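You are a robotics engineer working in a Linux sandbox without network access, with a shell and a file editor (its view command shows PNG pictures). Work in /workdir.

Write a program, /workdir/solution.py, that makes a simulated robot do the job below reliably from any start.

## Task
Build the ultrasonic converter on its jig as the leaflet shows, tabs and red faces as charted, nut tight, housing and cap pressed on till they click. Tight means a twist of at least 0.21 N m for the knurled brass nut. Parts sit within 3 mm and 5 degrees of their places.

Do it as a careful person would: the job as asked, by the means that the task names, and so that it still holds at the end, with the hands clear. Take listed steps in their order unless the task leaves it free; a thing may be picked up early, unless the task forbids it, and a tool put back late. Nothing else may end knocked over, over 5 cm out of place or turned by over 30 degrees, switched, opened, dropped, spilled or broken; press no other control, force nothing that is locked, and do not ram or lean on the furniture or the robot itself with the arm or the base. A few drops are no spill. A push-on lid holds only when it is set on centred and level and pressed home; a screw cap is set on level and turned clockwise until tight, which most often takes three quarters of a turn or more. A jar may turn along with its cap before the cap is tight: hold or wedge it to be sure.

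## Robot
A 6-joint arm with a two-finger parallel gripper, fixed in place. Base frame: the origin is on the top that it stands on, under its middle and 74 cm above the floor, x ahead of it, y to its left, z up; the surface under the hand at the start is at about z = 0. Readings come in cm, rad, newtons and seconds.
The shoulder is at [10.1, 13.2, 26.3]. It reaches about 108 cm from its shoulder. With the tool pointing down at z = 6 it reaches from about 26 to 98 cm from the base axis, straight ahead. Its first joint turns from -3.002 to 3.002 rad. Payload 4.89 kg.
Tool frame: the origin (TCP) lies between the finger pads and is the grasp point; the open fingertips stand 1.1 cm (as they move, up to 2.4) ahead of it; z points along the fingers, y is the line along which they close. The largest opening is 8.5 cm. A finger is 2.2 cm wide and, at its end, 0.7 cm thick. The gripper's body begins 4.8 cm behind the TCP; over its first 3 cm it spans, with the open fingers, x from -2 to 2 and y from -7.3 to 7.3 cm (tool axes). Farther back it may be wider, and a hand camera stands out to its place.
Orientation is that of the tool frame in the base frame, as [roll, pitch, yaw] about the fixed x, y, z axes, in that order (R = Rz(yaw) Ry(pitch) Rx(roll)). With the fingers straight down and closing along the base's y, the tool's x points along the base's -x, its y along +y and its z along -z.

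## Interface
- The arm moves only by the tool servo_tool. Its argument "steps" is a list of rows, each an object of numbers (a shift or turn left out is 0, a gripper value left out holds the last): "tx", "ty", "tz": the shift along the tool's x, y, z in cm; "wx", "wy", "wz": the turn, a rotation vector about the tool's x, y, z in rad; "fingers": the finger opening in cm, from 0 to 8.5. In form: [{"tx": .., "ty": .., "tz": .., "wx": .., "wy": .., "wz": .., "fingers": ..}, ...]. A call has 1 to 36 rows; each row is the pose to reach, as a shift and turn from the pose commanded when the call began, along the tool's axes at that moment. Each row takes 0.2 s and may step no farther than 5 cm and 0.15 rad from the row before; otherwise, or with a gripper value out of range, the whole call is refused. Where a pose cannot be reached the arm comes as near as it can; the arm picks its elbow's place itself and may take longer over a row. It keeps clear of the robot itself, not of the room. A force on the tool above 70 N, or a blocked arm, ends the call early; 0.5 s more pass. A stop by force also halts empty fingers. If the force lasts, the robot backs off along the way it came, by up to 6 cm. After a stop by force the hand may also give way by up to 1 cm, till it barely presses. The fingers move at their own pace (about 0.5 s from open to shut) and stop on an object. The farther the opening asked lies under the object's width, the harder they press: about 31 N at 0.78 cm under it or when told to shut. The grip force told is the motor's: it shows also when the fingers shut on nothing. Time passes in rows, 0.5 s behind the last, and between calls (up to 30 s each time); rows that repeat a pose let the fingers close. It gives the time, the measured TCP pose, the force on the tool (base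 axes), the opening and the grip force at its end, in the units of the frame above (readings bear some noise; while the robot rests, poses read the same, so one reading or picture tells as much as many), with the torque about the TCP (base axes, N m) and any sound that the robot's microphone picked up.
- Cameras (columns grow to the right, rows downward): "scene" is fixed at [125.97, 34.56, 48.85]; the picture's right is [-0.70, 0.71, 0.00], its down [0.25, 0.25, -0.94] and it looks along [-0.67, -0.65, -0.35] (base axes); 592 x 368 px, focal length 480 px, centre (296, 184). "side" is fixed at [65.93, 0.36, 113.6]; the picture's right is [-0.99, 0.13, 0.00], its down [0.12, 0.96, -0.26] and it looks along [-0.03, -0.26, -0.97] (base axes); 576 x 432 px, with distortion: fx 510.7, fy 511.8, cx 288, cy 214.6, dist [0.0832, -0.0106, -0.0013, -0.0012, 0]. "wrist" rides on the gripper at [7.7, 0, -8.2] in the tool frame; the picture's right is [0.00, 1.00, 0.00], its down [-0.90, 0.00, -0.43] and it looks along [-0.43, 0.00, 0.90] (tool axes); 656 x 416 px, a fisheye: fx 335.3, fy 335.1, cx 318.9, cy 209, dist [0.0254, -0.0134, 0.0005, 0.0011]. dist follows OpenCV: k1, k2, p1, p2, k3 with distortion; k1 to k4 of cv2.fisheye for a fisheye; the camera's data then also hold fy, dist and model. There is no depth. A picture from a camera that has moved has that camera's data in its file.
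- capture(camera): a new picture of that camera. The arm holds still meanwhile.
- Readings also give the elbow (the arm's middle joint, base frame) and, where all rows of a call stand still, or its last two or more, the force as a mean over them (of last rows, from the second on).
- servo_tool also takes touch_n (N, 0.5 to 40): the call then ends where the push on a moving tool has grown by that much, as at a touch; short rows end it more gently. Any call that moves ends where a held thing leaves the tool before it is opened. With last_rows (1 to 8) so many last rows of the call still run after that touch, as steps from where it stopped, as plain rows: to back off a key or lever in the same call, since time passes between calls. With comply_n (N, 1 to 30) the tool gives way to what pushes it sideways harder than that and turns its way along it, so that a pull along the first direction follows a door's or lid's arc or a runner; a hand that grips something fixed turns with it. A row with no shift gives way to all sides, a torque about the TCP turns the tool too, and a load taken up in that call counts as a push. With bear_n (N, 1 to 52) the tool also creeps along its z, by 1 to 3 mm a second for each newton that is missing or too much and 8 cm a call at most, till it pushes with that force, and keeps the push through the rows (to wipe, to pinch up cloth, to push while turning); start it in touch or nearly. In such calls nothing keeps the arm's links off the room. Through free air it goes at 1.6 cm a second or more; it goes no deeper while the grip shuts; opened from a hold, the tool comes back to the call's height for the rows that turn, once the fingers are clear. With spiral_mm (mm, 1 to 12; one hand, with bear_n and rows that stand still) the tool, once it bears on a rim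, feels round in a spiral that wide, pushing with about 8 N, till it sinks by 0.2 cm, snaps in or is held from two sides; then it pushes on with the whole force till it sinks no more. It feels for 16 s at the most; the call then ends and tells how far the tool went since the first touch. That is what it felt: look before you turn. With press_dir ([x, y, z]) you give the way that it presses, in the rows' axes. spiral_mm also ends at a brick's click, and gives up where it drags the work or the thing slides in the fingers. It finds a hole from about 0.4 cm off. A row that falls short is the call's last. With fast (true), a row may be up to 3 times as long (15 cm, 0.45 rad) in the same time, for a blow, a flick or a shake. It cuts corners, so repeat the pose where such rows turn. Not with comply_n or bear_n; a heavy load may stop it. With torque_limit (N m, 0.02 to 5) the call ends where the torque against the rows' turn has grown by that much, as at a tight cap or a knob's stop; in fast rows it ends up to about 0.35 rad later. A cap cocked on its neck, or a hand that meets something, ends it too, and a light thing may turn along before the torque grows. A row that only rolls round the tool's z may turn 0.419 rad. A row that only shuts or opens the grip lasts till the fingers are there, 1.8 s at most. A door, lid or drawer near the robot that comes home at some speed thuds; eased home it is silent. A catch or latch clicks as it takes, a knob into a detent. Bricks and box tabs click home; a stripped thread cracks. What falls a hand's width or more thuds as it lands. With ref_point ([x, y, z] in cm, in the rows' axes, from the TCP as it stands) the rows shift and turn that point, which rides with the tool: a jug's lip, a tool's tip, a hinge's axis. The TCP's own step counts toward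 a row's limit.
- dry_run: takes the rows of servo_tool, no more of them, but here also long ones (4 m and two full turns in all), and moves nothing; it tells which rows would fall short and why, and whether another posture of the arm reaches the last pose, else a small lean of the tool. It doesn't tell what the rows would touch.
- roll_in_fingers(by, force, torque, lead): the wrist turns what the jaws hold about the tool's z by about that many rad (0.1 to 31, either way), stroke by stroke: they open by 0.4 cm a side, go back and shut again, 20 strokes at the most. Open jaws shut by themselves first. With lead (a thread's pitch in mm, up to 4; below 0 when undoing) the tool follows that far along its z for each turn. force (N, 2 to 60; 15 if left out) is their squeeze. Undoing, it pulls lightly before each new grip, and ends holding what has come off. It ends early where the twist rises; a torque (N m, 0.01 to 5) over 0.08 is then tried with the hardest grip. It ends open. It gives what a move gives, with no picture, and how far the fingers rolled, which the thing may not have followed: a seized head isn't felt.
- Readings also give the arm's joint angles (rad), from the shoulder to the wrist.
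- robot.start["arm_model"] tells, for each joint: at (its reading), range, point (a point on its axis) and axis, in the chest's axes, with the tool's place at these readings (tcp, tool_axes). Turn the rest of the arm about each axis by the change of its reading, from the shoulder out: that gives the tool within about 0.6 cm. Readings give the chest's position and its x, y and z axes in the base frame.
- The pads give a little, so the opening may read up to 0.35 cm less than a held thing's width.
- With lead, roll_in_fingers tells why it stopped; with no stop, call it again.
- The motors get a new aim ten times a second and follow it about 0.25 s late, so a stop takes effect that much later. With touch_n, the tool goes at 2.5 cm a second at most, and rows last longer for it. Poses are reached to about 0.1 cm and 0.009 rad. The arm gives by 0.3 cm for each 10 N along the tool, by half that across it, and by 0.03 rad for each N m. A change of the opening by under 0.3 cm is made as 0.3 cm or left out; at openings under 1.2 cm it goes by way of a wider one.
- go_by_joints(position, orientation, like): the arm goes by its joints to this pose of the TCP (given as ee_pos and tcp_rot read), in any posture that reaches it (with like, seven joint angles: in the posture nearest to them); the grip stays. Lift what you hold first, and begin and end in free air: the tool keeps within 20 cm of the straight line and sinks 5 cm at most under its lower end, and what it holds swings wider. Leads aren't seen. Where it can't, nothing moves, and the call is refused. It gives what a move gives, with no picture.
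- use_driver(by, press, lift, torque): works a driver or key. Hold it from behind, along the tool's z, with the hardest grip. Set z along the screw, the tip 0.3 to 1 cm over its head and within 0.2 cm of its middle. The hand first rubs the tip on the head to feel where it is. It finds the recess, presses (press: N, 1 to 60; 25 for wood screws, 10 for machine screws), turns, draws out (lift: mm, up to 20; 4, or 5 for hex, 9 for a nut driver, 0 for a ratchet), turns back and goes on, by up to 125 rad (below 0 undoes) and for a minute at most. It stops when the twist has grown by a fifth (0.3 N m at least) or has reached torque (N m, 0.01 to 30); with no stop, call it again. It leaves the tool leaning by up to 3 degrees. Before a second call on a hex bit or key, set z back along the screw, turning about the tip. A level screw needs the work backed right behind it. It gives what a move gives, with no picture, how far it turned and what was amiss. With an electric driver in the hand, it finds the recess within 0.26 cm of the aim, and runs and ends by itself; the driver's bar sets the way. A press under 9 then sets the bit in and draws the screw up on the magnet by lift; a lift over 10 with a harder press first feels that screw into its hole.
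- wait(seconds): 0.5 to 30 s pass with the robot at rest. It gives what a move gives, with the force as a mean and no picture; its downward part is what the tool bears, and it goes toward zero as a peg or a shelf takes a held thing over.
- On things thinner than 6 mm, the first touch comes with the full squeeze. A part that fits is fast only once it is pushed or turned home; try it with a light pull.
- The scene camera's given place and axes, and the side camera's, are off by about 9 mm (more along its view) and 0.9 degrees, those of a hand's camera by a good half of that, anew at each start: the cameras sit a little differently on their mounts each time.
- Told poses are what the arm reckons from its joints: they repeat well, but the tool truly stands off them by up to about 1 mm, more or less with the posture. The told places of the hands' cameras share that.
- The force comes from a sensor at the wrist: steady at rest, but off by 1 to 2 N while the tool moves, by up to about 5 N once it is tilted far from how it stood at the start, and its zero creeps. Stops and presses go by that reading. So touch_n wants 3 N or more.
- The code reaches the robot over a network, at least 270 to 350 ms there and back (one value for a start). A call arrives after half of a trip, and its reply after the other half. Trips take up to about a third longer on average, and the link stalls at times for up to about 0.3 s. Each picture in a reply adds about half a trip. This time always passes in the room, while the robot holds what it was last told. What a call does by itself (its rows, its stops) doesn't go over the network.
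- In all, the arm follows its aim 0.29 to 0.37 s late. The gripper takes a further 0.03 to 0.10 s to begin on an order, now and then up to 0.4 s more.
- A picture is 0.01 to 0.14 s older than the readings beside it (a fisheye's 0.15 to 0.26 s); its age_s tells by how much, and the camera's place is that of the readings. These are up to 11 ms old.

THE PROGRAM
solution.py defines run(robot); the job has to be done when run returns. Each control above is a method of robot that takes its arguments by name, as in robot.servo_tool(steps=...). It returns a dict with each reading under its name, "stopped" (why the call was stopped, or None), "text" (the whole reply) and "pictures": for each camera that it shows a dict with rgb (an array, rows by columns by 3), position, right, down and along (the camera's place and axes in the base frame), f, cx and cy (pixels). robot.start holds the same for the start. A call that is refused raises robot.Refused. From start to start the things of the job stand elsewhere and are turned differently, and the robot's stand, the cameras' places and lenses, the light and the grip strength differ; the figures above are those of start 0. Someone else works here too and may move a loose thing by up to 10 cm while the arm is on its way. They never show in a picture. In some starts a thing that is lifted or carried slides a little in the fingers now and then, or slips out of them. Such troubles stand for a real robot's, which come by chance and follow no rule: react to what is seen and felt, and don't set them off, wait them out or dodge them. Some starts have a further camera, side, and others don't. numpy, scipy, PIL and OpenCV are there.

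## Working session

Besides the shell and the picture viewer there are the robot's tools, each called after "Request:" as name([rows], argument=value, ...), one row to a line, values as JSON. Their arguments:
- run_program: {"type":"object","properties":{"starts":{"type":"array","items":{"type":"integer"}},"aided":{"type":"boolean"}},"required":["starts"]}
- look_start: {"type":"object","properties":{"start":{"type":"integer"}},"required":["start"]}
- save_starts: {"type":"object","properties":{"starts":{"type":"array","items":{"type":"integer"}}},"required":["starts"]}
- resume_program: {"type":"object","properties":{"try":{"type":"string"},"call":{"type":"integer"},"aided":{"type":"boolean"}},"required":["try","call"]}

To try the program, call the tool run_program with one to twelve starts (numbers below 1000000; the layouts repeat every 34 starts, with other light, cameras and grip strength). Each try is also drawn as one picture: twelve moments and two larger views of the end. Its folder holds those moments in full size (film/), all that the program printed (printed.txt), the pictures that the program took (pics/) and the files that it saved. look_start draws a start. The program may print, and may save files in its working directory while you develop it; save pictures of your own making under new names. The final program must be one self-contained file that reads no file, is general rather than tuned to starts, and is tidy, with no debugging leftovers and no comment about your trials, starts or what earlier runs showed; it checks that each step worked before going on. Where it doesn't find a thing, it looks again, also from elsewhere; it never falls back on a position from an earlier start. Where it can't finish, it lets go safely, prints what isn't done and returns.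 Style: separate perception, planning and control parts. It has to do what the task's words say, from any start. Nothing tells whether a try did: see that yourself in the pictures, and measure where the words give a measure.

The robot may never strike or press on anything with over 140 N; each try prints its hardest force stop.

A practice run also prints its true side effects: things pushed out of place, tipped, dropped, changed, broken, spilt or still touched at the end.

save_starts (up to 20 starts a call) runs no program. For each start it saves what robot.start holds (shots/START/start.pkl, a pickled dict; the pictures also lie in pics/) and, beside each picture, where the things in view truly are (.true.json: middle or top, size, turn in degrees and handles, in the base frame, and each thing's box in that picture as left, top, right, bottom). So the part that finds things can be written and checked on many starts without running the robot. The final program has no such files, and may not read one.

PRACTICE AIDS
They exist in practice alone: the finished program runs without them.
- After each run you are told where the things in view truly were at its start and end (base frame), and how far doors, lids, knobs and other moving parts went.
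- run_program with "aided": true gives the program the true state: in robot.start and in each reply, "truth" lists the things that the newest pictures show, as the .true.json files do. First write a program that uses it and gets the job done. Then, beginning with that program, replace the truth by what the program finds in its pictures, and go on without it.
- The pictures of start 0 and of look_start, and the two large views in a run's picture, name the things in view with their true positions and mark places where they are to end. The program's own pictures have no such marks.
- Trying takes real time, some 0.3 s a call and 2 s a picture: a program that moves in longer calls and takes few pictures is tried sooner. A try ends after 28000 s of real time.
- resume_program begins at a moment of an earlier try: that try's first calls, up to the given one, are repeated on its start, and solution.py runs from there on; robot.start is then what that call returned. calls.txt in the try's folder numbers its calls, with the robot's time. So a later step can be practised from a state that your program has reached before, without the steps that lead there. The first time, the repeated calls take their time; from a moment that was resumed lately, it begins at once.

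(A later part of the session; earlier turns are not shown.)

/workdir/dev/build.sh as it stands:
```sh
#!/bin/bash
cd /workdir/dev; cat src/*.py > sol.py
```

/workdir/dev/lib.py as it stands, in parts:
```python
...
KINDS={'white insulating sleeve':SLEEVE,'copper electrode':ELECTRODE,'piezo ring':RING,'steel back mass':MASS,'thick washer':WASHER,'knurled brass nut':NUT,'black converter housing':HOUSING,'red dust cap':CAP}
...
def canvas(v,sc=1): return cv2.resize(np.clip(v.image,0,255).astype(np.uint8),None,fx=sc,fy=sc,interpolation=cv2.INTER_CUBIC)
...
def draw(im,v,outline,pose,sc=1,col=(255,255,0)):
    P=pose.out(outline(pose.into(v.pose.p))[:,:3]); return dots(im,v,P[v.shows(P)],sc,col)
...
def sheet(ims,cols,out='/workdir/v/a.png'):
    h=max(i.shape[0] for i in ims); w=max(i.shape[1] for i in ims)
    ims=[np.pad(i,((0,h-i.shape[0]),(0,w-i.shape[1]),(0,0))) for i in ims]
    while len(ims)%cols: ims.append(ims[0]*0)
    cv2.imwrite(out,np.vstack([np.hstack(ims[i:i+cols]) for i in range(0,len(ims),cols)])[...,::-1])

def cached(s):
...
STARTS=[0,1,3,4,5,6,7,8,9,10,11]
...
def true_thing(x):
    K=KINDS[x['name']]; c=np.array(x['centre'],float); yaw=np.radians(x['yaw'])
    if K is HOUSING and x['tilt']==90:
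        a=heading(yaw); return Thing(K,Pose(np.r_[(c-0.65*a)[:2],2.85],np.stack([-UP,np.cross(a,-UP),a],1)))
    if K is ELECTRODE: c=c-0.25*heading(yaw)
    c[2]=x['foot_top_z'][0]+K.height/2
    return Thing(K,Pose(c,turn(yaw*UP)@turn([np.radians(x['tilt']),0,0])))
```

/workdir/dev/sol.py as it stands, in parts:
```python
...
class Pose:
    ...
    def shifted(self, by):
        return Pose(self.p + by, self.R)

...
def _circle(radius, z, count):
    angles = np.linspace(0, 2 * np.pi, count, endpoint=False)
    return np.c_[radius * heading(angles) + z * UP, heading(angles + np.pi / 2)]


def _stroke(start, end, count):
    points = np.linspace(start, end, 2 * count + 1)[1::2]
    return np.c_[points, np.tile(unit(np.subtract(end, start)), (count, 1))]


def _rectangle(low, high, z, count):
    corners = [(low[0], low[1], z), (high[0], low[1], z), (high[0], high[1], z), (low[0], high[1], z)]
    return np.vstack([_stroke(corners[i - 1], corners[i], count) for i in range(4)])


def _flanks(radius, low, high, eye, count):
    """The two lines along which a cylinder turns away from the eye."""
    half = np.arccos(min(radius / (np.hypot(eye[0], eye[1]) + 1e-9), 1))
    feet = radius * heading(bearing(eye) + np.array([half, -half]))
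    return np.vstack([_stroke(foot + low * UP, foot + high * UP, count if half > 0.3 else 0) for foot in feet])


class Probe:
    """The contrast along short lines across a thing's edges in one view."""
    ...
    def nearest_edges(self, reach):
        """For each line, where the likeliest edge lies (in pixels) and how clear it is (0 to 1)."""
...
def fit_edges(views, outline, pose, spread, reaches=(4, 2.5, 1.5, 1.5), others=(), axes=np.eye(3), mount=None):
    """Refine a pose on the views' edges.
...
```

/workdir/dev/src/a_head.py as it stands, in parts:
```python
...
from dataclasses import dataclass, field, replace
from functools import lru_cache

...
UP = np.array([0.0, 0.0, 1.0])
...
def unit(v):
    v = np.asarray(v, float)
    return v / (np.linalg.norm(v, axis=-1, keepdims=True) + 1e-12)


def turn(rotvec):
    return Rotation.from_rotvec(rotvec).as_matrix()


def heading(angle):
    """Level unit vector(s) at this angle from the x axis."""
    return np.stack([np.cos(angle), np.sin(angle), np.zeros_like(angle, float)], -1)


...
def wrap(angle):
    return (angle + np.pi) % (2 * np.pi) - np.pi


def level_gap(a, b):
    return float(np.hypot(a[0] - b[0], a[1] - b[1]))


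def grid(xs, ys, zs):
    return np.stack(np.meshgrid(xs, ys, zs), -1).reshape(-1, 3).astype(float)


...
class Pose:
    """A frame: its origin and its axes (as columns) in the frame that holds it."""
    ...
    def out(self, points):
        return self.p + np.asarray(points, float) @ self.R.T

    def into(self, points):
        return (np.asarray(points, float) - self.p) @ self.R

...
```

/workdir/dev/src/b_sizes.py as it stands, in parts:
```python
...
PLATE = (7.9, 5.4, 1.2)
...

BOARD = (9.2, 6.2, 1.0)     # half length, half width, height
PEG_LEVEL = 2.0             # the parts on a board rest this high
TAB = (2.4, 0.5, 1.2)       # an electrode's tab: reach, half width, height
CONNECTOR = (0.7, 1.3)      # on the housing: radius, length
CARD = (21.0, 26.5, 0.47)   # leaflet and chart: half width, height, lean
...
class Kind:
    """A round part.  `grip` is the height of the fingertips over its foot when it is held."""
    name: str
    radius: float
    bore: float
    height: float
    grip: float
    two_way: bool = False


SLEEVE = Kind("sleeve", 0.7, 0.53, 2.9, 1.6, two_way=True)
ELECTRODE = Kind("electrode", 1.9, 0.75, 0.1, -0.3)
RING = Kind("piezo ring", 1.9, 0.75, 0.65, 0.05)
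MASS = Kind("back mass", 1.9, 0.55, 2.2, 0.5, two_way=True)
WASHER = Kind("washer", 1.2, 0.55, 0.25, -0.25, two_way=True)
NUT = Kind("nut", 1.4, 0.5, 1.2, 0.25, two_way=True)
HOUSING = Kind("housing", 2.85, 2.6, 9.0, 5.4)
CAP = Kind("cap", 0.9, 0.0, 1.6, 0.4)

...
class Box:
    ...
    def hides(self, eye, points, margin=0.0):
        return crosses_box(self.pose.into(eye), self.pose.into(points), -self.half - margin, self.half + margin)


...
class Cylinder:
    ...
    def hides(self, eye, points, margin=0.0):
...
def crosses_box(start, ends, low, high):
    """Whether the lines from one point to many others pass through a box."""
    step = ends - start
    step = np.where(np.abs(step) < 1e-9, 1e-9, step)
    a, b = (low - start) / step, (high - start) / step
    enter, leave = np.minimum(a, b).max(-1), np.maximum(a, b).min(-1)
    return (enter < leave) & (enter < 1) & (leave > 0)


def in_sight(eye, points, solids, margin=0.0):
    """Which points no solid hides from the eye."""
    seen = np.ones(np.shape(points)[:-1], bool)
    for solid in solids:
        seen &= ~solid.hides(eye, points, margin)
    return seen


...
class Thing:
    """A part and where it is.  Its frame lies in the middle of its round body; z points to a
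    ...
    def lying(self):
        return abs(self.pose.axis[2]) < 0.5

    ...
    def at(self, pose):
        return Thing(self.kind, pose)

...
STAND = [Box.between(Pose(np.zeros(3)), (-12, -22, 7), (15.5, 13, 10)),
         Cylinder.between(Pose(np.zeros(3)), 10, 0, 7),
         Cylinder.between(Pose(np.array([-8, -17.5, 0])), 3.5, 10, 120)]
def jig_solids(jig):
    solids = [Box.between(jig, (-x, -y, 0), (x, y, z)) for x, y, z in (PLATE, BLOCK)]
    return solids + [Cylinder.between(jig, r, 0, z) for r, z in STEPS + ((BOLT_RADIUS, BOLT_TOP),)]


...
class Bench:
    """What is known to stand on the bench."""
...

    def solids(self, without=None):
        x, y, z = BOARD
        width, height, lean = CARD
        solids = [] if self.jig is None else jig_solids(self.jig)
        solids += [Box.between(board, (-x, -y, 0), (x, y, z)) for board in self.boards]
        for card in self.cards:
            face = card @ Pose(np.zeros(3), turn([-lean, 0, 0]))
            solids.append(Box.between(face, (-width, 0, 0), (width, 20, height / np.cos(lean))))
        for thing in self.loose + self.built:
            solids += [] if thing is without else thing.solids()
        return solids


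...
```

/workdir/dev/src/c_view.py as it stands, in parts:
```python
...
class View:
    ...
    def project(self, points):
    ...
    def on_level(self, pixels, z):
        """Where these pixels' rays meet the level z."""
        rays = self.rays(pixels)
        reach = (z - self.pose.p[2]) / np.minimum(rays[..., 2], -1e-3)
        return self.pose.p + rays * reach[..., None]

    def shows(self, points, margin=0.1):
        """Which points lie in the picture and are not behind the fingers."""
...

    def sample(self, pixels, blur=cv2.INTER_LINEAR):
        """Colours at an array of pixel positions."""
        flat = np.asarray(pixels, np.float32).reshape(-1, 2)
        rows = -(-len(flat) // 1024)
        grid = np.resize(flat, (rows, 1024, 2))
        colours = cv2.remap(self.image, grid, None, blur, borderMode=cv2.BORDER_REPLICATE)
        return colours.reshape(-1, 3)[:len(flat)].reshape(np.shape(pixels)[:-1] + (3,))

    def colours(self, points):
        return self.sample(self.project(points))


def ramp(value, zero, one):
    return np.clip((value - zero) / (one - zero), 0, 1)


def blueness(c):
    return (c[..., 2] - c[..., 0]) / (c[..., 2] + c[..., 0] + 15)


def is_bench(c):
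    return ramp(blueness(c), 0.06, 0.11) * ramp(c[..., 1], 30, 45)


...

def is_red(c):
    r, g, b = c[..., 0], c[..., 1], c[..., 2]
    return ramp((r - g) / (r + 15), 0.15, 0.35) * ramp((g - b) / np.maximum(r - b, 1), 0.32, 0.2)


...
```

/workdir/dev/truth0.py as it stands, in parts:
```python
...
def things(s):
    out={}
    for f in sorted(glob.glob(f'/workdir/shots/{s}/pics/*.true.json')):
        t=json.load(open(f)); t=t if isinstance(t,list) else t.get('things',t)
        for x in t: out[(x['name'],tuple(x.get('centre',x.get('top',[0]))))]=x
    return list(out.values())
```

View /workdir/v/a.png

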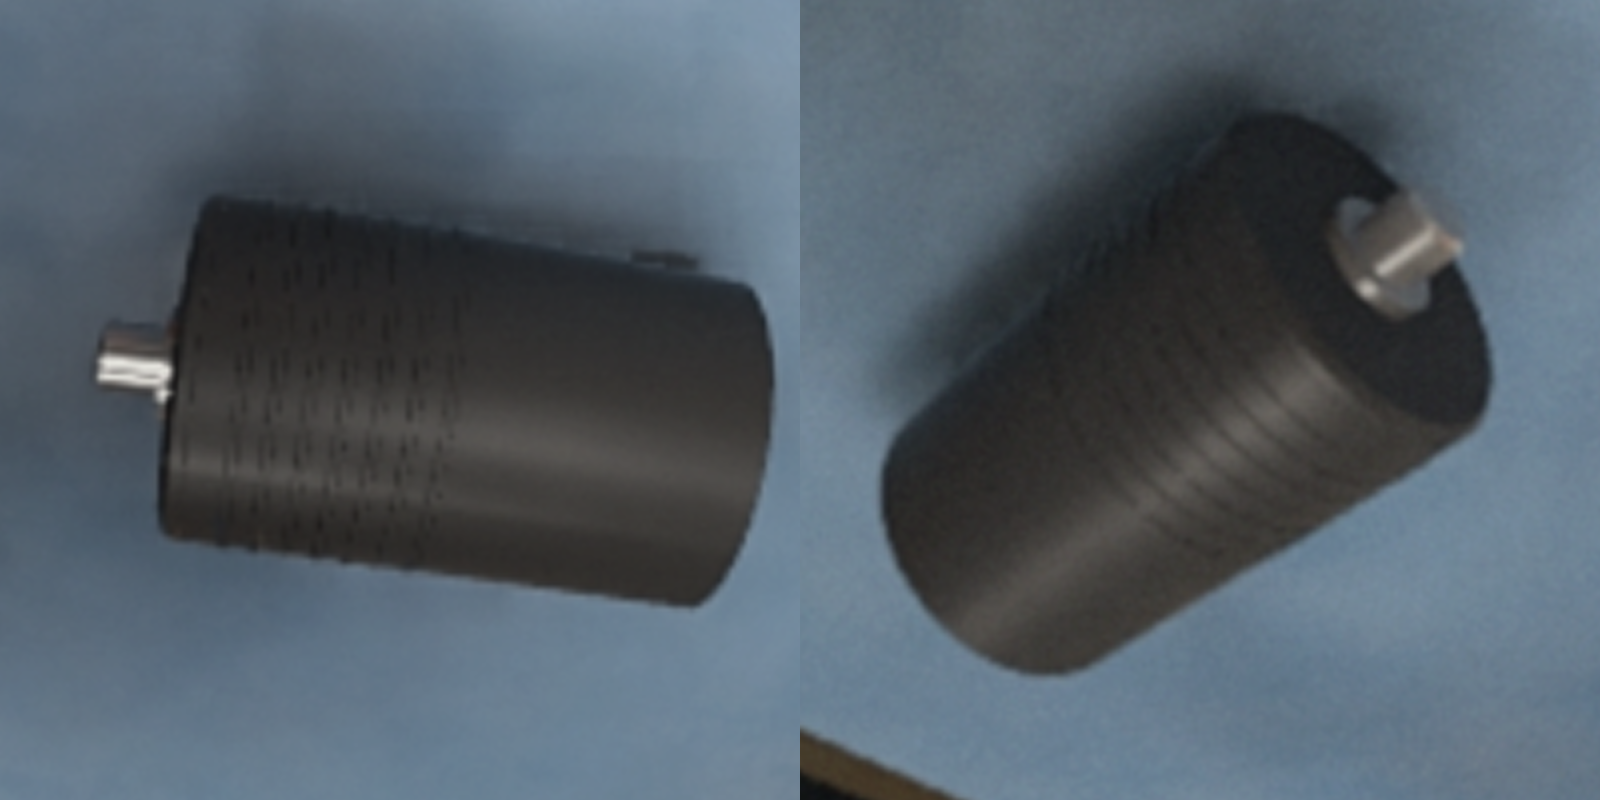

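```bash
cd /workdir/dev; python3 - <<'E'
import re
p='src/b_sizes.py'; s=open(p).read()
s=s.replace("BOARD = (9.2, 6.2, 1.0) ","BOARD = (9.2, 6.2, 1.05)")
s=s.replace("CONNECTOR = (0.7, 1.3)      # on the housing: radius, length","CONNECTOR = (0.55, 1.3)     # on the housing: radius, length\nRING_FACE = (0.88, 1.79)    # the painted band on a ring")
s=s.replace('''    two_way: bool = False
''','''    two_way: bool = False
    closed: bool = False
''')
s=s.replace('Kind("sleeve", 0.7, 0.53,','Kind("sleeve", 0.7, 0.52,').replace('Kind("back mass", 1.9, 0.55,','Kind("back mass", 1.9, 0.57,').replace('Kind("nut", 1.4, 0.5,','Kind("nut", 1.39, 0.54,')
s=s.replace('9.0, 5.4)','9.0, 5.4, closed=True)').replace('Kind("cap", 0.9, 0.0, 1.6, 0.4)','Kind("cap", 0.9, 0.6, 1.6, 0.4, closed=True)')
open(p,'w').write(s)
p='src/a_head.py'; s=open(p).read()
s=s.replace("from functools import lru_cache","from functools import cached_property, lru_cache, partial")
open(p,'w').write(s)
p='src/c_view.py'; s=open(p).read()
s=s[:s.index("def is_red(c):")]+'''def hue(c):
    """For a warm colour: 0 at red, 1 at yellow."""
    return (c[..., 1] - c[..., 2]) / np.maximum(c[..., 0] - c[..., 2], 1)


def is_red(c):
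    return ramp((c[..., 0] - c[..., 1]) / (c[..., 0] + 15), 0.15, 0.35) * ramp(hue(c), 0.29, 0.18)


def is_copper(c):
    return ramp(-blueness(c), 0.08, 0.2) * ramp(hue(c), 0.18, 0.28) * ramp(hue(c), 0.65, 0.52)


def is_brass(c):
    return ramp(-blueness(c), 0.15, 0.3) * ramp(hue(c), 0.48, 0.58)


def is_neutral(c):
    return (1 - is_bench(c)) * ramp(np.ptp(c, axis=-1) / (c.max(-1) + 15), 0.35, 0.22)


def is_white(c):
    return is_neutral(c) * ramp(c.max(-1), 95, 135)


def is_dark(c):
    return is_neutral(c) * ramp(c.max(-1), 150, 115)


def is_black(c):
    return is_neutral(c) * ramp(c.max(-1), 105, 80)


'''
s=s.replace('''    def colours(self, points):
        return self.sample(self.project(points))
''','''    def colours(self, points):
        return self.sample(self.project(points))

    @cached_property
    def edge_maps(self):
        """How clear an edge is at each pixel (0 to 1), for eight directions across it."""
        smooth = cv2.GaussianBlur(self.image, (0, 0), 0.8)
        down, right = np.gradient(smooth, axis=(0, 1))
        slopes = [np.linalg.norm(np.cos(a) * right + np.sin(a) * down, axis=-1) for a in np.arange(8) * np.pi / 8]
        slopes = np.array(slopes, np.float32) / (smooth.mean(-1) + 60)
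        return np.maximum(slopes - np.roll(slopes, 4, 0), 0) / (slopes + 0.05)
''')
open(p,'w').write(s)
E
cat > src/f_parts.py <<'E'
# ----------------------------------------------------------------------------
# Perception: the parts
# ----------------------------------------------------------------------------

COLOURS = {SLEEVE: is_white, ELECTRODE: is_copper, RING: is_white, MASS: is_neutral,
           WASHER: is_neutral, NUT: is_brass, HOUSING: is_black, CAP: is_red}
FLIPPED = np.diag([1.0, -1.0, -1.0])


def tab_outline(eye=None):
    reach, side, height = TAB
    path = [(ELECTRODE.radius, 0.05), (reach - 0.05, 0.05), (reach - 0.05, height - 0.05)]
    edges = [_stroke((a[0], y, a[1]), (b[0], y, b[1]), 4) for a, b in zip(path, path[1:]) for y in (side, -side)]
    return np.vstack(edges + [_stroke((x, -side, z), (x, side, z), 4) for x, z in path[1:]])


def part_outline(kind, eye, tab=True):
    """A part's edges in its own frame, as an eye at this place sees them."""
    half = kind.height / 2
    ends = (half, -half) if kind.height > 0.5 else (np.copysign(half, eye[2]),)
    edges = [_circle(kind.radius, z, int(14 + 12 * kind.radius)) for z in ends]
    edges += [_circle(kind.bore, z, int(10 + 12 * kind.bore)) for z in ends if z < 0 or not kind.closed]
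    if kind.height > 1:
        edges.append(_flanks(kind.radius, -half, half, eye, int(2.5 * kind.height)))
    if kind is HOUSING:
        radius, length = CONNECTOR
        edges += [_circle(radius, half + length, 12), _flanks(radius, half + 0.2, half + length, eye, 5)]
    edges = np.vstack(edges)
    if kind is ELECTRODE and tab:
        edges = np.vstack([edges[edges[:, 0] < kind.radius - 0.08], tab_outline()])
    return edges[in_sight(eye, edges[:, :3], [Cylinder(Pose(np.zeros(3)), kind.radius, half)], -0.02)]


def part_patches(kind, eye):
    """Points on the part's skin that face the eye, each lot with the colour that it should have."""
    half, up = kind.height / 2, np.copysign(1, eye[2])
    around = heading(np.linspace(0, 2 * np.pi, 14, endpoint=False))
    inner = 0 if kind.closed else kind.bore
    points = [(inner + f * (kind.radius - inner)) * around + up * half * UP for f in (0.35, 0.65)]
    normals = [np.tile(up * UP, (28, 1))]
    if kind.height > 1:
        points += [kind.radius * around + f * half * UP for f in (-0.7, -0.25, 0.25, 0.7)]
        normals += [around] * 4
    points, normals = np.vstack(points), np.vstack(normals)
    patches = [(points[(unit(eye - points) * normals).sum(1) > 0.4], is_red if kind is RING and up > 0 else COLOURS[kind])]
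    if kind is HOUSING:
        pin = grid([-0.2, 0.2], [-0.2, 0.2], half + np.array([0.7, 1.0]))
        body = Cylinder(Pose(np.zeros(3)), kind.radius, half)
        patches.append((pin[~body.hides(eye, pin, 0.1)], is_neutral))
    return patches


def colour_match(views, thing, others=()):
    """How well the pictures show the thing's colours at its place (0 to 1)."""
    matches = {}
    for view in views:
        for index, (local, test) in enumerate(part_patches(thing.kind, thing.pose.into(view.pose.p))):
            points = thing.pose.out(local)
            points = points[view.shows(points) & in_sight(view.pose.p, points, others)]
            if len(points):
                matches.setdefault(index, []).extend(test(view.colours(points)))
    return float(np.mean([np.mean(m) for m in matches.values()])) if matches else 0.0


def attitudes(kind, any_way):
    """The ways a part may rest: as it is laid out, or after a fall."""
    ways = [turn(np.pi / 2 * heading(a)) for a in np.arange(0, np.pi if kind.height > 2 else 2 * np.pi, np.pi / 14)]
    flat = [np.eye(3), FLIPPED] if kind is RING or (any_way and not kind.two_way) else [np.eye(3)]
    if not any_way:
        return ways if kind is HOUSING else flat
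    leaning = [turn(0.45 * heading(a)) @ axes for a in np.arange(8) * np.pi / 4 for axes in flat]
    return flat + (leaning if kind.height < kind.radius * 1.2 else []) + (ways if kind.height > 1 else [])


def _window(image, corner, size):
    return image[corner[1]:corner[1] + size, corner[0]:corner[0] + size]


def spot_parts(view, kind, ways, solids, count):
    """The places in one picture that look most like a part, as rough things."""
    tile, pad = 40, 160
    height, width = view.image.shape[:2]
    coarse = view.on_level(grid(np.arange(2, width, 4), np.arange(2, height, 4), 0)[:, :2], 1.5)
    free = view.shows(coarse) & in_sight(view.pose.p, coarse, solids) & (np.linalg.norm(coarse - view.pose.p, axis=1) < 62)
    free = cv2.resize(free.reshape(len(range(2, height, 4)), -1).astype(np.float32), (width, height))
    tests = [is_red, is_white] if kind is RING else [COLOURS[kind]]
    colours = {test: np.pad(test(view.image) * free, pad) for test in tests}
    edges = np.pad(view.edge_maps, ((0, 0), (pad, pad), (pad, pad)))
    peaks = []
    for corner in grid(np.arange(0, width, tile), np.arange(0, height, tile), 0)[:, :2].astype(int):
        if max(_window(image, corner + pad - 8, tile + 16).sum() for image in colours.values()) < 25:
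            continue
        middle = corner + tile // 2
        for axes in ways:
            thing = Thing(kind, Pose(np.zeros(3), axes))
            level = (0.0 if kind is HOUSING else 1.0) - thing.foot
            pose = Pose(view.on_level(middle, level), axes)
            eye = pose.into(view.pose.p)
            (skin, test), rim = part_patches(kind, eye)[0], part_outline(kind, eye, tab=False)
            if len(skin) < 4 or np.linalg.norm(eye) > 70:
                continue

            def corners(local):
                return np.clip(np.rint(view.project(pose.out(local)) - middle), -pad, pad - tile).astype(int) + corner + pad

            along = view.project(pose.out(rim[:, :3] + 0.01 * rim[:, 3:])) - view.project(pose.out(rim[:, :3]))
            across = np.rint(np.arctan2(along[:, 1], along[:, 0]) * 8 / np.pi + 4).astype(int) % 8
            score = (sum(_window(colours[test], at, tile) for at in corners(skin)) / len(skin)
                     * sum(_window(edges[k], at, tile) for k, at in zip(across, corners(rim[:, :3]))) / len(rim))
            best = corner + np.unravel_index(score.argmax(), score.shape)[::-1]
            peaks.append((score.max(), Thing(kind, Pose(view.on_level(best, level), axes))))
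    kept = []
    for score, thing in sorted(peaks, key=lambda p: -p[0]):
        near = [t for t in kept if level_gap(t.pose.p, thing.pose.p) < kind.radius]
        if score > 0.13 and len(near) < 3 and all(abs(t.pose.axis @ thing.pose.axis) < 0.8 for t in near):
            kept.append(thing)
    return kept[:count]


def turn_to_tab(views, pose, others=(), yaws=np.radians(np.arange(0, 360, 4))):
    """An electrode's pose, turned about its axis to where the pictures show its tab."""
    rim = tab_outline()
    skin = np.vstack([grid([2.05, 2.2], [-0.3, 0, 0.3], 0.05), grid([2.35], [-0.3, 0, 0.3], [0.4, 0.8])])
    scores = []
    for yaw in yaws:
        turned = pose @ Pose.level(np.zeros(3), yaw)
        score = 0.0
        for view in views:
            probe = Probe(view, lambda eye: rim, turned, 1, others)
            points = turned.out(skin)
            score += (probe.nearest_edges(1)[1].sum() / len(rim)
                      + (is_copper(view.colours(points)) * view.shows(points)).mean())
        scores.append(score)
    return pose @ Pose.level(np.zeros(3), yaws[int(np.argmax(scores))])


@dataclass
class Sighting:
    thing: Thing
    score: float


def fit_part(views, thing, spread, others=(), reaches=(3, 2, 1.5), axes=np.eye(3), tab=True):
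    """Refine a part's pose; the score tells how well edges and colours bear it out."""
    views = [view for view in views if view.shows(thing.pose.p) and np.linalg.norm(view.pose.p - thing.pose.p) < 62]
    if not views:
        return Sighting(thing, 0.0)
    fit = fit_edges(views, partial(part_outline, thing.kind, tab=tab), thing.pose, spread, reaches, others, axes)
    thing = thing.at(fit.pose)
    return Sighting(thing, fit.support * colour_match(views, thing, others))


def settle(views, thing, bench, others):
    """Fit a part that rests somewhere: freely at first, then level, if that is how it seems to rest."""
    free = fit_part(views, thing, (1, 1, 0.3, 0.2, 0.2, 0.2), others, (4, 3, 2, 1.5), tab=False)
    pose = free.thing.pose
    level = min(bench.levels(pose.p), key=lambda z: abs(z - free.thing.foot))
    axis = unit(pose.axis * ([1, 1, 0] if free.thing.lying else UP))
    even = thing.at(Pose(pose.p, turn(np.cross(pose.axis, axis)) @ pose.R))
    even.pose.R = turn(np.cross(even.pose.axis, axis)) @ even.pose.R
    even.pose.p = pose.p + (level - even.foot) * UP
    best = fit_part(views, even, (1, 1, 1e-3, 1e-3, 1e-3, 0.2), others, tab=False)
    return best if best.score > 0.9 * free.score else free


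def find_parts(views, kind, bench, any_way=False, count=6):
    """Sightings of a kind of part in the pictures, the likeliest first."""
    others = replace(bench, loose=[]).solids() + STAND
    found = []
    for view in views:
        for rough in spot_parts(view, kind, attitudes(kind, any_way), others, count):
            for level in (0.0, BOARD[2], PEG_LEVEL):
                height = rough.pose.p[2] - rough.foot + level
                place = view.on_level(view.project(rough.pose.p), height)
                known = any(s.score > 0.6 and np.linalg.norm(s.thing.pose.p - place) < 0.5 for s in found)
                if known or min(abs(level - z) for z in bench.levels(place)) > 0.3:
                    continue
                for axes in [rough.pose.R] + [rough.pose.R @ FLIPPED] * (kind.closed and rough.lying):
                    found.append(settle(views, rough.at(Pose(place, axes)), bench, others))
    return sorted(found, key=lambda s: -s.score)


E
cat > src/g_bench.py <<'E'
# ----------------------------------------------------------------------------
# Perception: the boards, the leaflet and the chart
# ----------------------------------------------------------------------------

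CELL = 0.5
BENCH_X, BENCH_Y = np.arange(-66, 66, CELL), np.arange(-42, 42, CELL)


def _match_plan(views, jig, solids, level, patches, yaws):
    """Lay a pattern of (points, colour test) on the bench as seen from above.

    Gives the best score for each cell of the plan, and the pose that goes with it."""
    cells = jig.out(grid(BENCH_X, BENCH_Y, level))
    seen = np.array([view.shows(cells) & in_sight(view.pose.p, cells, solids) for view in views])
    colours = np.array([view.colours(cells) for view in views])
    plans = [((test(colours) * seen).sum(0) + 0.1) / (seen.sum(0) + 0.2) for _, test in patches]
    plans = [plan.reshape(len(BENCH_Y), -1).astype(np.float32) for plan in plans]
    scores = []
    for yaw in yaws:
        score = 0.0
        for plan, (points, _) in zip(plans, patches):
            kernel = np.zeros((101, 101), np.float32)
            columns, rows = np.rint(points @ turn(yaw * UP).T / CELL + 50).astype(int).T[:2]
            np.add.at(kernel, (rows, columns), 1 / len(points) / len(patches))
            score = score + cv2.filter2D(plan, -1, kernel, borderType=cv2.BORDER_CONSTANT)
        scores.append(score.ravel())
    return cells * [1, 1, 0], np.max(scores, 0), jig.yaw + yaws[np.argmax(scores, 0)]


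def _best_places(cells, scores, yaws, least, apart, count=2):
    places = []
    while len(places) < count and scores.max() > least:
        best = scores.argmax()
        places.append(Pose.level(cells[best], yaws[best]))
        scores = scores * (np.linalg.norm(cells - cells[best], axis=1) > apart)
    return places


def board_outline(eye):
    return _rectangle(-np.array(BOARD[:2]), BOARD[:2], BOARD[2], 14)


def card_outline(eye):
    width, height, lean = CARD
    rise = np.array([0, np.tan(lean), 1]) * height / 2
    feet = np.array([[-width, 0, 0], [width, 0, 0]])
    return np.vstack([_stroke(*feet, 40)] + [_stroke(foot, foot + rise, 16) for foot in feet])


def find_cards(views, jig):
    """The leaflet and the chart, by the line where paper meets the bench."""
    width, along = CARD[0], np.linspace(-CARD[0] + 1, CARD[0] - 1, 30)
    patches = [(grid(along, [0.3, 0.7], 0), is_white), (grid(along, [-0.8, -1.4], 0), lambda c: 1 - is_white(c)),
               (grid([-width - 1.6, -width - 1, width + 1, width + 1.6], [0, 0.5], 0), is_bench)]
    match = _match_plan(views, jig, jig_solids(jig) + STAND, 0.5, patches, np.radians(np.arange(-40, 41, 2)))
    return [fit_edges(views, card_outline, pose, (2, 2, 1e-3, 1e-3, 1e-3, 0.1), (8, 5, 3, 2), STAND).pose
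            for pose in _best_places(*match, 0.7, 38)]


def find_boards(views, bench):
    """The two peg boards: dark oblongs with the bench all round them."""
    x, y, z = BOARD
    patches = [(_rectangle((0.6 - x, 0.6 - y), (x - 0.6, y - 0.6), 0, 14)[:, :3], is_dark),
               (_rectangle((-x - 1, -y - 1), (x + 1, y + 1), 0, 14)[:, :3], lambda c: 1 - is_dark(c))]
    solids = replace(bench, boards=[], loose=[]).solids() + STAND
    match = _match_plan(views, bench.jig, solids, z, patches, np.radians(np.arange(0, 180, 3)))
    return [fit_edges(views, board_outline, pose, (1, 1, 1e-3, 1e-3, 1e-3, 0.1), (5, 3, 2), solids).pose
            for pose in _best_places(*match, 0.75, 2 * y)]


E
python3 - <<'E'
p='/workdir/dev/src/b_sizes.py'; s=open(p).read()
s=s.replace('''    def solids(self, without=None):
        x, y, z = BOARD''','''    def levels(self, point):
        """The heights at which a part may rest at this spot."""
        for board in self.boards:
            if (np.abs(board.into(point))[:2] < BOARD[:2]).all():
                return [BOARD[2], PEG_LEVEL]
        return [PLATE[2]] if (np.abs(self.jig.into(point))[:2] < PLATE[:2]).all() else [0.0]

    def solids(self, without=None):
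        x, y, z = BOARD''')
open(p,'w').write(s)
E
./build.sh; cat > c5.py <<'E'
from lib import *
for s in STARTS:
    J,V,T=cached(s); V=[v for v in V if v.tag in('jig','survey')]; t0=time.time()
    B=Bench(J); B.cards=find_cards(V,J); t1=time.time(); B.boards=find_boards(V,B); out=[]
    for x in T:
        if x['name'] in('leaflet','stack chart'):
            y=np.radians(x['yaw']); c=min(B.cards,key=lambda c:level_gap(c.p,x['centre'])); out.append((c.into(x['centre'])[:2].round(1),round(np.degrees(wrap(2*(c.yaw-y))/2))))
        if 'board' in x['name']:
            y=np.radians(x['yaw']); c=min(B.boards,key=lambda c:level_gap(c.p,x['centre'])); out.append((c.into(x['centre'])[:2].round(1),round(np.degrees(wrap(2*(c.yaw-y))/2))))
    print(s,len(B.cards),len(B.boards),'%.1f %.1f'%(t1-t0,time.time()-t1),*[str(a)+str(b) for a,b in out])
E
python3 c5.py
```

```text
0 2 2 1.5 1.7 [ 0.1 -0.1]0 [-0.1  0. ]0 [0.1 9.3]0 [0.  9.2]0
1 2 2 1.5 1.6 [ 0.  -0.2]0 [-0.1 -0. ]0 [-0.1  9.1]0 [-0.   9.4]0
3 2 2 1.6 1.8 [-0.1  0.1]0 [-0.2  0.2]0 [-0.1  9. ]0 [0.  9.2]-1
4 2 2 1.9 2.1 [ 0.1 -0. ]-1 [-0.1  9.3]0 [ 0.  -0.2]-1 [-0.1  9.6]-1
5 2 2 3.1 3.2 [0.  0.1]0 [ 0.6 -0.1]0 [0.1 9.3]0 [0.1 9.5]0
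6 2 2 1.7 1.7 [ 0.2 -0.2]1 [0.1 9.7]0 [-0.1 -0.1]0 [0.2 9.2]0
7 2 2 1.7 1.9 [0.1 0.1]0 [0.2 0. ]0 [-0.2  9.4]0 [-0.2  9.4]0
8 2 2 1.9 1.9 [0.3 9.5]0 [0.  0.2]0 [-0.  -0.1]0 [0.4 9.3]0
9 2 2 1.7 1.8 [0.1 0.1]0 [-0.   9.4]0 [0.2 0.1]0 [0.  9.6]-1
10 2 2 1.7 1.8 [-0.1 -0.1]0 [ 0.1 -0.2]0 [0.1 9.3]0 [0.2 9.3]0
11 2 2 1.6 1.8 [-0.1  0.1]0 [-0. -0.]0 [-0.2  9.5]0 [-0.2  9.3]0
```

```bash
cd /workdir/dev; cat > c6.py <<'E'
from lib import *
for s in map(int,sys.argv[1:]):
    J,V,T=cached(s); V=[v for v in V if v.tag in('jig','survey')]; t0=time.time()
    B=Bench(J); B.cards=find_cards(V,J); B.boards=find_boards(V,B); TT=[true_thing(x) for x in T if x['name'] in KINDS]; out=[]
    for K in KINDS.values():
        t1=time.time(); F=find_parts(V,K,B); tr=[t for t in TT if t.kind is K]
        def ok(f,t): return np.linalg.norm(f.thing.pose.p-t.pose.p)<0.5 and abs(f.thing.pose.axis@t.pose.axis-1)<0.05
        good=[max([f.score for f in F if ok(f,t)]+[0]) for t in tr]
        bad=[f for f in F if not any(ok(f,t) for t in tr)]
        far=[f for f in bad if min(level_gap(f.thing.pose.p,t.pose.p) for t in TT)>1.5]
        out.append('%s %.2f/%.2f/%.2f'%(K.name[:3],min(good),bad[0].score if bad else 0,far[0].score if far else 0))
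    print(s,' '.join(out),'%.0fs'%(time.time()-t0),flush=True)
E
(python3 c6.py 0 1 3 4 5 6 > o1 &  python3 c6.py 7 8 9 10 11 > o2; wait); cat o1 o2
```

```text
Traceback (most recent call last):
  File "/workdir/dev/c6.py", line 6, in <module>
    t1=time.time(); F=find_parts(V,K,B); tr=[t for t in TT if t.kind is K]
                      ~~~~~~~~~~^^^^^^^
  File "/workdir/dev/sol.py", line 851, in find_parts
    for axes in [rough.pose.R] + [rough.pose.R @ FLIPPED] * (kind.closed and rough.lying):
                                 ~~~~~~~~~~~~~~~~~~~~~~~~~^~~~~~~~~~~~~~~~~~~~~~~~~~~~~~~
TypeError: can't multiply sequence by non-int of type 'numpy.bool'
Traceback (most recent call last):
  File "/workdir/dev/c6.py", line 6, in <module>
    t1=time.time(); F=find_parts(V,K,B); tr=[t for t in TT if t.kind is K]
                      ~~~~~~~~~~^^^^^^^
  File "/workdir/dev/sol.py", line 851, in find_parts
    for axes in [rough.pose.R] + [rough.pose.R @ FLIPPED] * (kind.closed and rough.lying):
                                 ~~~~~~~~~~~~~~~~~~~~~~~~~^~~~~~~~~~~~~~~~~~~~~~~~~~~~~~~
TypeError: can't multiply sequence by non-int of type 'numpy.bool'
```

```bash
cd /workdir/dev; sed -i 's/return abs(self.pose.axis\[2\]) < 0.5/return bool(abs(self.pose.axis[2]) < 0.5)/' src/b_sizes.py; ./build.sh; export OMP_NUM_THREADS=1 OPENBLAS_NUM_THREADS=1; (python3 c6.py 0 1 3 4 5 6 > o1 &  python3 c6.py 7 8 9 10 11 > o2; wait); cat o1 o2
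```

```text
Still running in the background as job /tmp/bash_jobs.1000/9ae87c9f803a (pid 3088).
```

```bash
cd /workdir/dev; cat o1 o2; top -bn1 | head -12
```

```text
0 sle 0.70/0.34/0.30 ele 0.75/0.37/0.37 pie 0.72/0.63/0.25 bac 0.75/0.82/0.39 was 0.96/0.60/0.60 nut 0.72/0.19/0.19 hou 0.58/0.51/0.51 cap 0.82/0.43/0.43 118s
1 sle 0.53/0.40/0.20 ele 0.65/0.48/0.27 pie 0.61/0.65/0.65 bac 0.58/0.78/0.41 was 0.84/0.52/0.52 nut 0.60/0.00/0.00 hou 0.45/0.48/0.48 cap 0.64/0.36/0.36 84s
3 sle 0.66/0.35/0.22 ele 0.59/0.35/0.35 pie 0.77/0.55/0.31 bac 0.62/0.79/0.56 was 0.92/0.50/0.48 nut 0.73/0.00/0.00 hou 0.66/0.61/0.61 cap 0.79/0.39/0.38 115s
4 sle 0.60/0.37/0.37 ele 0.78/0.40/0.30 pie 0.77/0.44/0.35 bac 0.52/0.76/0.38 was 0.83/0.50/0.47 nut 0.74/0.00/0.00 hou 0.63/0.52/0.52 cap 0.75/0.42/0.37 116s
7 sle 0.65/0.31/0.21 ele 0.52/0.44/0.32 pie 0.73/0.32/0.32 bac 0.66/0.82/0.37 was 0.89/0.53/0.48 nut 0.72/0.00/0.00 hou 0.00/0.82/0.46 cap 0.81/0.42/0.37 89s
8 sle 0.54/0.40/0.26 ele 0.73/0.41/0.05 pie 0.54/0.38/0.28 bac 0.28/0.58/0.54 was 0.68/0.48/0.48 nut 0.56/0.00/0.00 hou 0.53/0.49/0.49 cap 0.63/0.41/0.41 90s
9 sle 0.63/0.39/0.19 ele 0.86/0.45/0.34 pie 0.71/0.48/0.41 bac 0.62/0.80/0.32 was 0.87/0.49/0.49 nut 0.72/0.00/0.00 hou 0.59/0.56/0.49 cap 0.64/0.37/0.37 108s
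10 sle 0.68/0.38/0.19 ele 0.87/0.49/0.32 pie 0.78/0.44/0.44 bac 0.69/0.78/0.42 was 0.87/0.49/0.48 nut 0.80/0.22/0.00 hou 0.58/0.58/0.51 cap 0.85/0.38/0.34 108s
11 sle 0.68/0.46/0.24 ele 0.78/0.51/0.34 pie 0.73/0.50/0.44 bac 0.56/0.80/0.30 was 0.90/0.57/0.44 nut 0.74/0.00/0.00 hou 0.62/0.41/0.41 cap 0.74/0.38/0.36 105s
top - 23:54:11 up  1:40,  0 users,  load average: 1.35, 2.00, 1.37
Tasks: 83 total, 2 running, 81 sleep, 0 d-sleep, 0 stopped, 0 zombie
%Cpu(s): 50.0 us,  2.4 sy,  0.0 ni, 47.6 id,  0.0 wa,  0.0 hi,  0.0 si,  0.0 st 
MiB Mem :   3984.7 total,   3083.8 free,    764.3 used,    358.8 buff/cache     
MiB Swap:      0.0 total,      0.0 free,      0.0 used.   3220.4 avail Mem 

  PID USER      PR  NI    VIRT    RES    SHR S  %CPU  %MEM     TIME+ COMMAND
 3094 agent     20   0  855736 470912  56936 R 103.8  11.5   9:39.67 python3.13
  440 root      20   0   42884  27416   5560 S   4.9   0.7   0:35.35 python3.13
    1 root      10 -10   65648  13344   9888 S   0.0   0.3   0:25.27 process_a+
    2 root      20   0       0      0      0 S   0.0   0.0   0:00.00 kthreadd
    3 root      20   0       0      0      0 S   0.0   0.0   0:00.00 pool_work+
```

```bash
cd /workdir/dev; cat > c7.py <<'E'
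from lib import *
for s in STARTS:
    J,V,T=cached(s); import collections
    n=collections.Counter(x['name'] for x in T)
    for k,c in n.items():
        if c not in(1,4): 
            print(s,k,c,[(v.index,v.tag[:9],x['centre'],x['yaw']) for v in V for x in v.truth if x['name']==k])
E
python3 c7.py
```

```text
(no output)
```

```bash
cd /workdir/dev; python3 - <<'E'
p='src/f_parts.py'; s=open(p).read()
a=s.index("def colour_match"); b=s.index("def attitudes")
s=s[:a]+'''def colour_match(views, thing, others=(), ground=None):
    """How well the pictures show the thing's colours at its place, and the ground's round it (0 to 1)."""
    matches = [[0.5], [0.5], [0.5]]
    for view in views:
        eye = thing.pose.into(view.pose.p)
        patches = dict(enumerate(part_patches(thing.kind, eye)))
        if ground is not None:
            patches[2] = (part_fringe(thing.kind, eye), ground)
        for index, (local, test) in patches.items():
            points = thing.pose.out(local)
            points = points[view.shows(points) & in_sight(view.pose.p, points, others)]
            if len(points):
                matches[index].extend(test(view.colours(points)))
    skin, pin, fringe = map(np.mean, matches)
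    return float(skin * (0.5 + 0.5 * pin if thing.kind is HOUSING else 1) * (1 if ground is None else 0.2 + 0.8 * fringe))


def part_fringe(kind, eye):
    """Points that show just outside a part's round body."""
    gap = 0.012 * np.linalg.norm(eye) + 0.1
    half = kind.height / 2
    points = np.vstack([_circle(kind.radius + gap, z, 16)[:, :3] for z in (-half, 0, half)])
    return points[~Cylinder(Pose(np.zeros(3)), kind.radius, half).hides(eye, eye + 2 * (points - eye), gap / 2)]


def ground_under(bench, thing):
    return is_bench if bench.levels(thing.pose.p) == [0.0] else is_neutral


'''+s[b:]
a=s.index("def _window"); b=s.index("def turn_to_tab")
s=s[:a]+'''def _window(image, corner, size):
    return image[corner[1]:corner[1] + size, corner[0]:corner[0] + size]


def open_ground(view, solids):
    """The pixels that show free room just over the bench."""
    height, width = view.image.shape[:2]
    columns, rows = np.arange(4, width, 8), np.arange(4, height, 8)
    points = view.on_level(grid(columns, rows, 0)[:, :2], 1.5)
    free = view.shows(points) & in_sight(view.pose.p, points, solids) & view.is_near(points)
    return cv2.resize(free.reshape(len(rows), -1).astype(np.float32), (width, height))


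def spot_parts(view, kind, ways, free):
    """The places in one picture that look most like a part, as rough things."""
    tile, pad = 40, 160
    tests = [is_red, is_white] if kind is RING else [COLOURS[kind]]
    colours = {test: np.pad(test(view.image) * free, pad) for test in tests}
    edges = np.pad(view.edge_maps, ((0, 0), (pad, pad), (pad, pad)))
    peaks = []
    for corner in grid(*[np.arange(0, size, tile) for size in free.shape[::-1]], 0)[:, :2].astype(int):
        if max(_window(image, corner + pad - 8, tile + 16).sum() for image in colours.values()) < 25:
            continue
        middle = corner + tile // 2
        for axes in ways:
            level = (0.0 if kind is HOUSING else 1.0) - Thing(kind, Pose(np.zeros(3), axes)).foot
            pose = Pose(view.on_level(middle, level), axes)
            eye = pose.into(view.pose.p)

            def corners(local):
                return np.clip(np.rint(view.project(pose.out(local)) - middle), -pad, pad - tile).astype(int) + corner + pad

            skin, test = part_patches(kind, eye)[0]
            score = sum(_window(colours[test], at, tile) for at in corners(skin)) / (len(skin) + 1)
            if np.max(score) < 0.45:
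                continue
            rim = part_outline(kind, eye, tab=False)
            along = view.project(pose.out(rim[:, :3] + 0.01 * rim[:, 3:])) - view.project(pose.out(rim[:, :3]))
            across = np.rint(np.arctan2(along[:, 1], along[:, 0]) * 8 / np.pi + 4).astype(int) % 8
            score *= sum(_window(edges[k], at, tile) for k, at in zip(across, corners(rim[:, :3]))) / len(rim)
            best = corner + np.unravel_index(score.argmax(), score.shape)[::-1]
            peaks.append((score.max(), Thing(kind, Pose(view.on_level(best, level), axes))))
    return _distinct([thing for score, thing in sorted(peaks, key=lambda p: -p[0]) if score > 0.1])[:12]


def _distinct(things):
    """Of things in one place, the first few that differ in attitude or height."""
    kept = []
    for thing in things:
        near = [t for t in kept if level_gap(t.pose.p, thing.pose.p) < thing.kind.radius]
        if len(near) < 3 and all(t.pose.axis @ thing.pose.axis < 0.8 or abs(t.foot - thing.foot) > 0.5 for t in near):
            kept.append(thing)
    return kept


'''+s[b:]
a=s.index("def fit_part")
s=s[:a]+'''def best_views(views, point, others, count=4):
    """The nearest views that show a point."""
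    views = [view for view in views
             if view.shows(point, 1.0) and view.is_near(point) and in_sight(view.pose.p, point, others)]
    return sorted(views, key=lambda view: np.linalg.norm(view.pose.p - point))[:count]


def fit_part(views, thing, spread, others=(), ground=None, reaches=(3, 2, 1.5), axes=np.eye(3), tab=False):
    """Refine a part's pose; the score tells how well edges and colours bear it out."""
    if not views:
        return Sighting(thing, 0.0)
    fit = fit_edges(views, partial(part_outline, thing.kind, tab=tab), thing.pose, spread, reaches, others, axes)
    thing = thing.at(fit.pose)
    return Sighting(thing, fit.support * colour_match(views, thing, others, ground))


def settle(views, thing, bench, others, any_way):
    """Fit a part that rests somewhere: level, unless it clearly leans."""
    views, ground = best_views(views, thing.pose.p + UP, others), ground_under(bench, thing)
    free = Sighting(thing, 0.0)
    if any_way:
        free = fit_part(views, thing, (1, 1, 0.3, 0.2, 0.2, 0.2), others, ground, (4, 3, 2, 1.5))
    even = levelled(free.thing, bench)
    level = fit_part(views, even, (1, 1, 1e-3, 1e-3, 1e-3, 0.2), others, ground, (4, 2.5, 1.5))
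    return level if level.score > 0.9 * free.score else free


def levelled(thing, bench):
    """The nearest pose in which the thing stands or lies squarely on the ground."""
    axis = unit(thing.pose.axis * ([1, 1, 0] if thing.lying else UP))
    swing = np.cross(thing.pose.axis, axis)
    even = thing.at(Pose(thing.pose.p, turn(unit(swing) * np.arcsin(np.linalg.norm(swing))) @ thing.pose.R))
    level = min(bench.levels(thing.pose.p), key=lambda z: abs(z - even.foot))
    return even.at(even.pose.shifted((level - even.foot) * UP))


def find_parts(views, kind, bench, any_way=False, count=1):
    """Sightings of a kind of part where no other is known to be, the likeliest first."""
    others = replace(bench, loose=[]).solids() + STAND
    levels = (0.0, BOARD[2], PEG_LEVEL) if any_way else (PEG_LEVEL if kind in ON_PEGS else 0.0,)
    roughs = []
    for view in views:
        for spot in spot_parts(view, kind, attitudes(kind, any_way), open_ground(view, others)):
            for level in levels:
                place = view.on_level(view.project(spot.pose.p), spot.pose.p[2] - spot.foot + level)
                taken = any(np.linalg.norm(t.pose.p - place) < 0.6 * t.kind.radius for t in bench.loose)
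                if not taken and min(abs(level - z) for z in bench.levels(place)) < 0.3:
                    ends = [np.eye(3), FLIPPED] if kind.closed and spot.lying else [np.eye(3)]
                    roughs += [spot.at(Pose(place, spot.pose.R @ end)) for end in ends]
    roughs.sort(key=lambda t: -colour_match(best_views(views, t.pose.p + UP, others), t, others, ground_under(bench, t)))
    found = [settle(views, rough, bench, others, any_way) for rough in _distinct(roughs)[:2 * count + 4 + 6 * any_way]]
    return sorted(found, key=lambda s: -s.score)


'''
open(p,'w').write(s)
p='src/c_view.py'; s=open(p).read()
s=s.replace('''    def sample(self''','''    def is_near(self, points):
        """Which points are near enough for small things to be made out."""
        return np.linalg.norm(points - self.pose.p, axis=-1) < 58

    def sample(self''')
open(p,'w').write(s)
p='src/b_sizes.py'; s=open(p).read()
s=s.replace('''closed=True)


@dataclass
class Box''','''closed=True)
ON_PEGS = (SLEEVE, ELECTRODE, RING, WASHER)


@dataclass
class Box''')
open(p,'w').write(s)
E
./build.sh; cat > c6.py <<'E'
from lib import *
for s in map(int,sys.argv[1:]):
    J,V,T=cached(s); V=[v for v in V if v.tag in('jig','survey')]
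    B=Bench(J); B.cards=find_cards(V,J); B.boards=find_boards(V,B); TT=[true_thing(x) for x in T if x['name'] in KINDS]; out=[]; t0=time.time()
    for K in KINDS.values():
        t1=time.time(); tr=[t for t in TT if t.kind is K]; F=find_parts(V,K,B,count=len(tr))
        def ok(f,t): return np.linalg.norm(f.thing.pose.p-t.pose.p)<0.5 and abs(f.thing.pose.axis@t.pose.axis-1)<0.05
        good=[max([f.score for f in F if ok(f,t)]+[0]) for t in tr]
        bad=[f for f in F if not any(ok(f,t) for t in tr)]
        far=[f for f in bad if min(level_gap(f.thing.pose.p,t.pose.p) for t in TT)>1.5]
        out.append('%s %.2f/%.2f/%.2f'%(K.name[:3],min(good),bad[0].score if bad else 0,far[0].score if far else 0))
    print(s,' '.join(out),'%.0fs'%(time.time()-t0),flush=True)
E
export OMP_NUM_THREADS=1 OPENBLAS_NUM_THREADS=1; python3 -m cProfile -s cumtime c6.py 7 | head -40 | cut -c1-170
```

```text
7 sle 0.67/0.26/0.23 ele 0.39/0.00/0.00 pie 0.65/0.33/0.00 bac 0.67/0.30/0.30 was 0.87/0.30/0.15 nut 0.80/0.04/0.04 hou 0.00/0.00/0.00 cap 0.80/0.00/0.00 19s
         8074497 function calls (8058248 primitive calls) in 23.517 seconds

   Ordered by: cumulative time

   ncalls  tottime  percall  cumtime  percall filename:lineno(function)
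    520/1    0.008    0.000   23.546   23.546 {built-in method builtins.exec}
        1    0.002    0.002   23.546   23.546 c6.py:1(<module>)
        8    0.010    0.001   18.947    2.368 sol.py:884(find_parts)
       96    0.345    0.004   14.115    0.147 sol.py:783(spot_parts)
   268961    6.436    0.000    6.436    0.000 {method 'reduce' of 'numpy.ufunc' objects}
        2    0.034    0.017    3.472    1.736 sol.py:910(_match_plan)
    56513    1.234    0.000    3.382    0.000 sol.py:180(crosses_box)
     7109    0.115    0.000    2.984    0.000 sol.py:189(in_sight)
     1136    0.036    0.000    2.857    0.003 sol.py:441(is_neutral)
     4588    0.221    0.000    2.846    0.001 sol.py:370(shows)
    15802    1.563    0.000    2.742    0.000 {built-in method builtins.sum}
    61789    0.034    0.000    2.559    0.000 {method 'max' of 'numpy.ndarray' objects}
    61789    0.019    0.000    2.525    0.000 _methods.py:41(_amax)
    12211    0.514    0.000    2.234    0.000 sol.py:712(part_patches)
       16    0.000    0.000    2.111    0.132 {method 'sort' of 'list' objects}
      172    0.002    0.000    2.110    0.012 sol.py:897(<lambda>)
     4166    0.080    0.000    2.046    0.000 sol.py:695(part_outline)
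        1    0.000    0.000    2.005    2.005 sol.py:961(find_boards)
        1    0.000    0.000    1.804    1.804 sol.py:951(find_cards)
     1136    0.002    0.000    1.782    0.002 fromnumeric.py:2962(ptp)
     1136    0.018    0.000    1.780    0.002 _methods.py:234(_ptp)
       71    0.005    0.000    1.779    0.025 __init__.py:1(<module>)
      208    0.024    0.000    1.715    0.008 sol.py:731(colour_match)
    28728    1.095    0.000    1.616    0.000 sol.py:168(hides)
    19809    0.077    0.000    1.530    0.000 sol.py:149(hides)
      280    0.004    0.000    1.513    0.005 sol.py:445(is_white)
       42    0.001    0.000    1.464    0.035 sol.py:864(settle)
    16029    0.083    0.000    1.381    0.000 sol.py:364(on_level)
       40    0.043    0.001    1.331    0.033 sol.py:546(fit_edges)
    16029    0.336    0.000    1.298    0.000 sol.py:349(rays)
       42    0.001    0.000    1.295    0.031 sol.py:855(fit_part)
       96    0.003    0.000    1.113    0.012 sol.py:774(open_ground)
      516    0.066    0.000    1.087    0.002 sol.py:493(__init__)
    16745    0.141    0.000    1.082    0.000 sol.py:467(_circle)
```

```bash
cd /workdir/dev; python3 - <<'E'
p='src/c_view.py'; s=open(p).read()
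s=s.replace('''def is_neutral(c):
    return (1 - is_bench(c)) * ramp(np.ptp(c, axis=-1) / (c.max(-1) + 15), 0.35, 0.22)''','''def is_neutral(c):
    return (1 - is_bench(c)) * ramp((largest(c) + largest(-c)) / (largest(c) + 15), 0.35, 0.22)''').replace("c.max(-1)","largest(c)")
open(p,'w').write(s)
p='src/a_head.py'; s=open(p).read()
s=s.replace('''def grid(''','''def largest(v):
    """The largest of each three."""
    return np.maximum(np.maximum(v[..., 0], v[..., 1]), v[..., 2])


def grid(''')
open(p,'w').write(s)
p='src/b_sizes.py'; s=open(p).read()
s=s.replace("np.minimum(a, b).max(-1), np.maximum(a, b).min(-1)","largest(np.minimum(a, b)), -largest(-np.maximum(a, b))")
open(p,'w').write(s)
E
./build.sh; cat > c8.py <<'E'
from lib import *
J,V,T=cached(int(sys.argv[1])); V=[v for v in V if v.tag in('jig','survey')]
ims=[]
for v in V[-6:]:
    im=canvas(v)
    for x in T:
        if x['name'] in KINDS: t=true_thing(x); draw(im,v,partial(part_outline,t.kind),t.pose)
    ims.append(im)
sheet(ims,3); print([x for x in T if 'hous' in x['name']],J.p)
E
python3 c8.py 7
```

```text
[{'name': 'black converter housing', 'centre': [52.2, 59.8, 2.9], 'size': [5.7, 5.7, 10.3], 'yaw': -155.0, 'tilt': 90, 'foot_top_z': [0.0, 5.7]}] [15.3  54.16 -0.01]
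```

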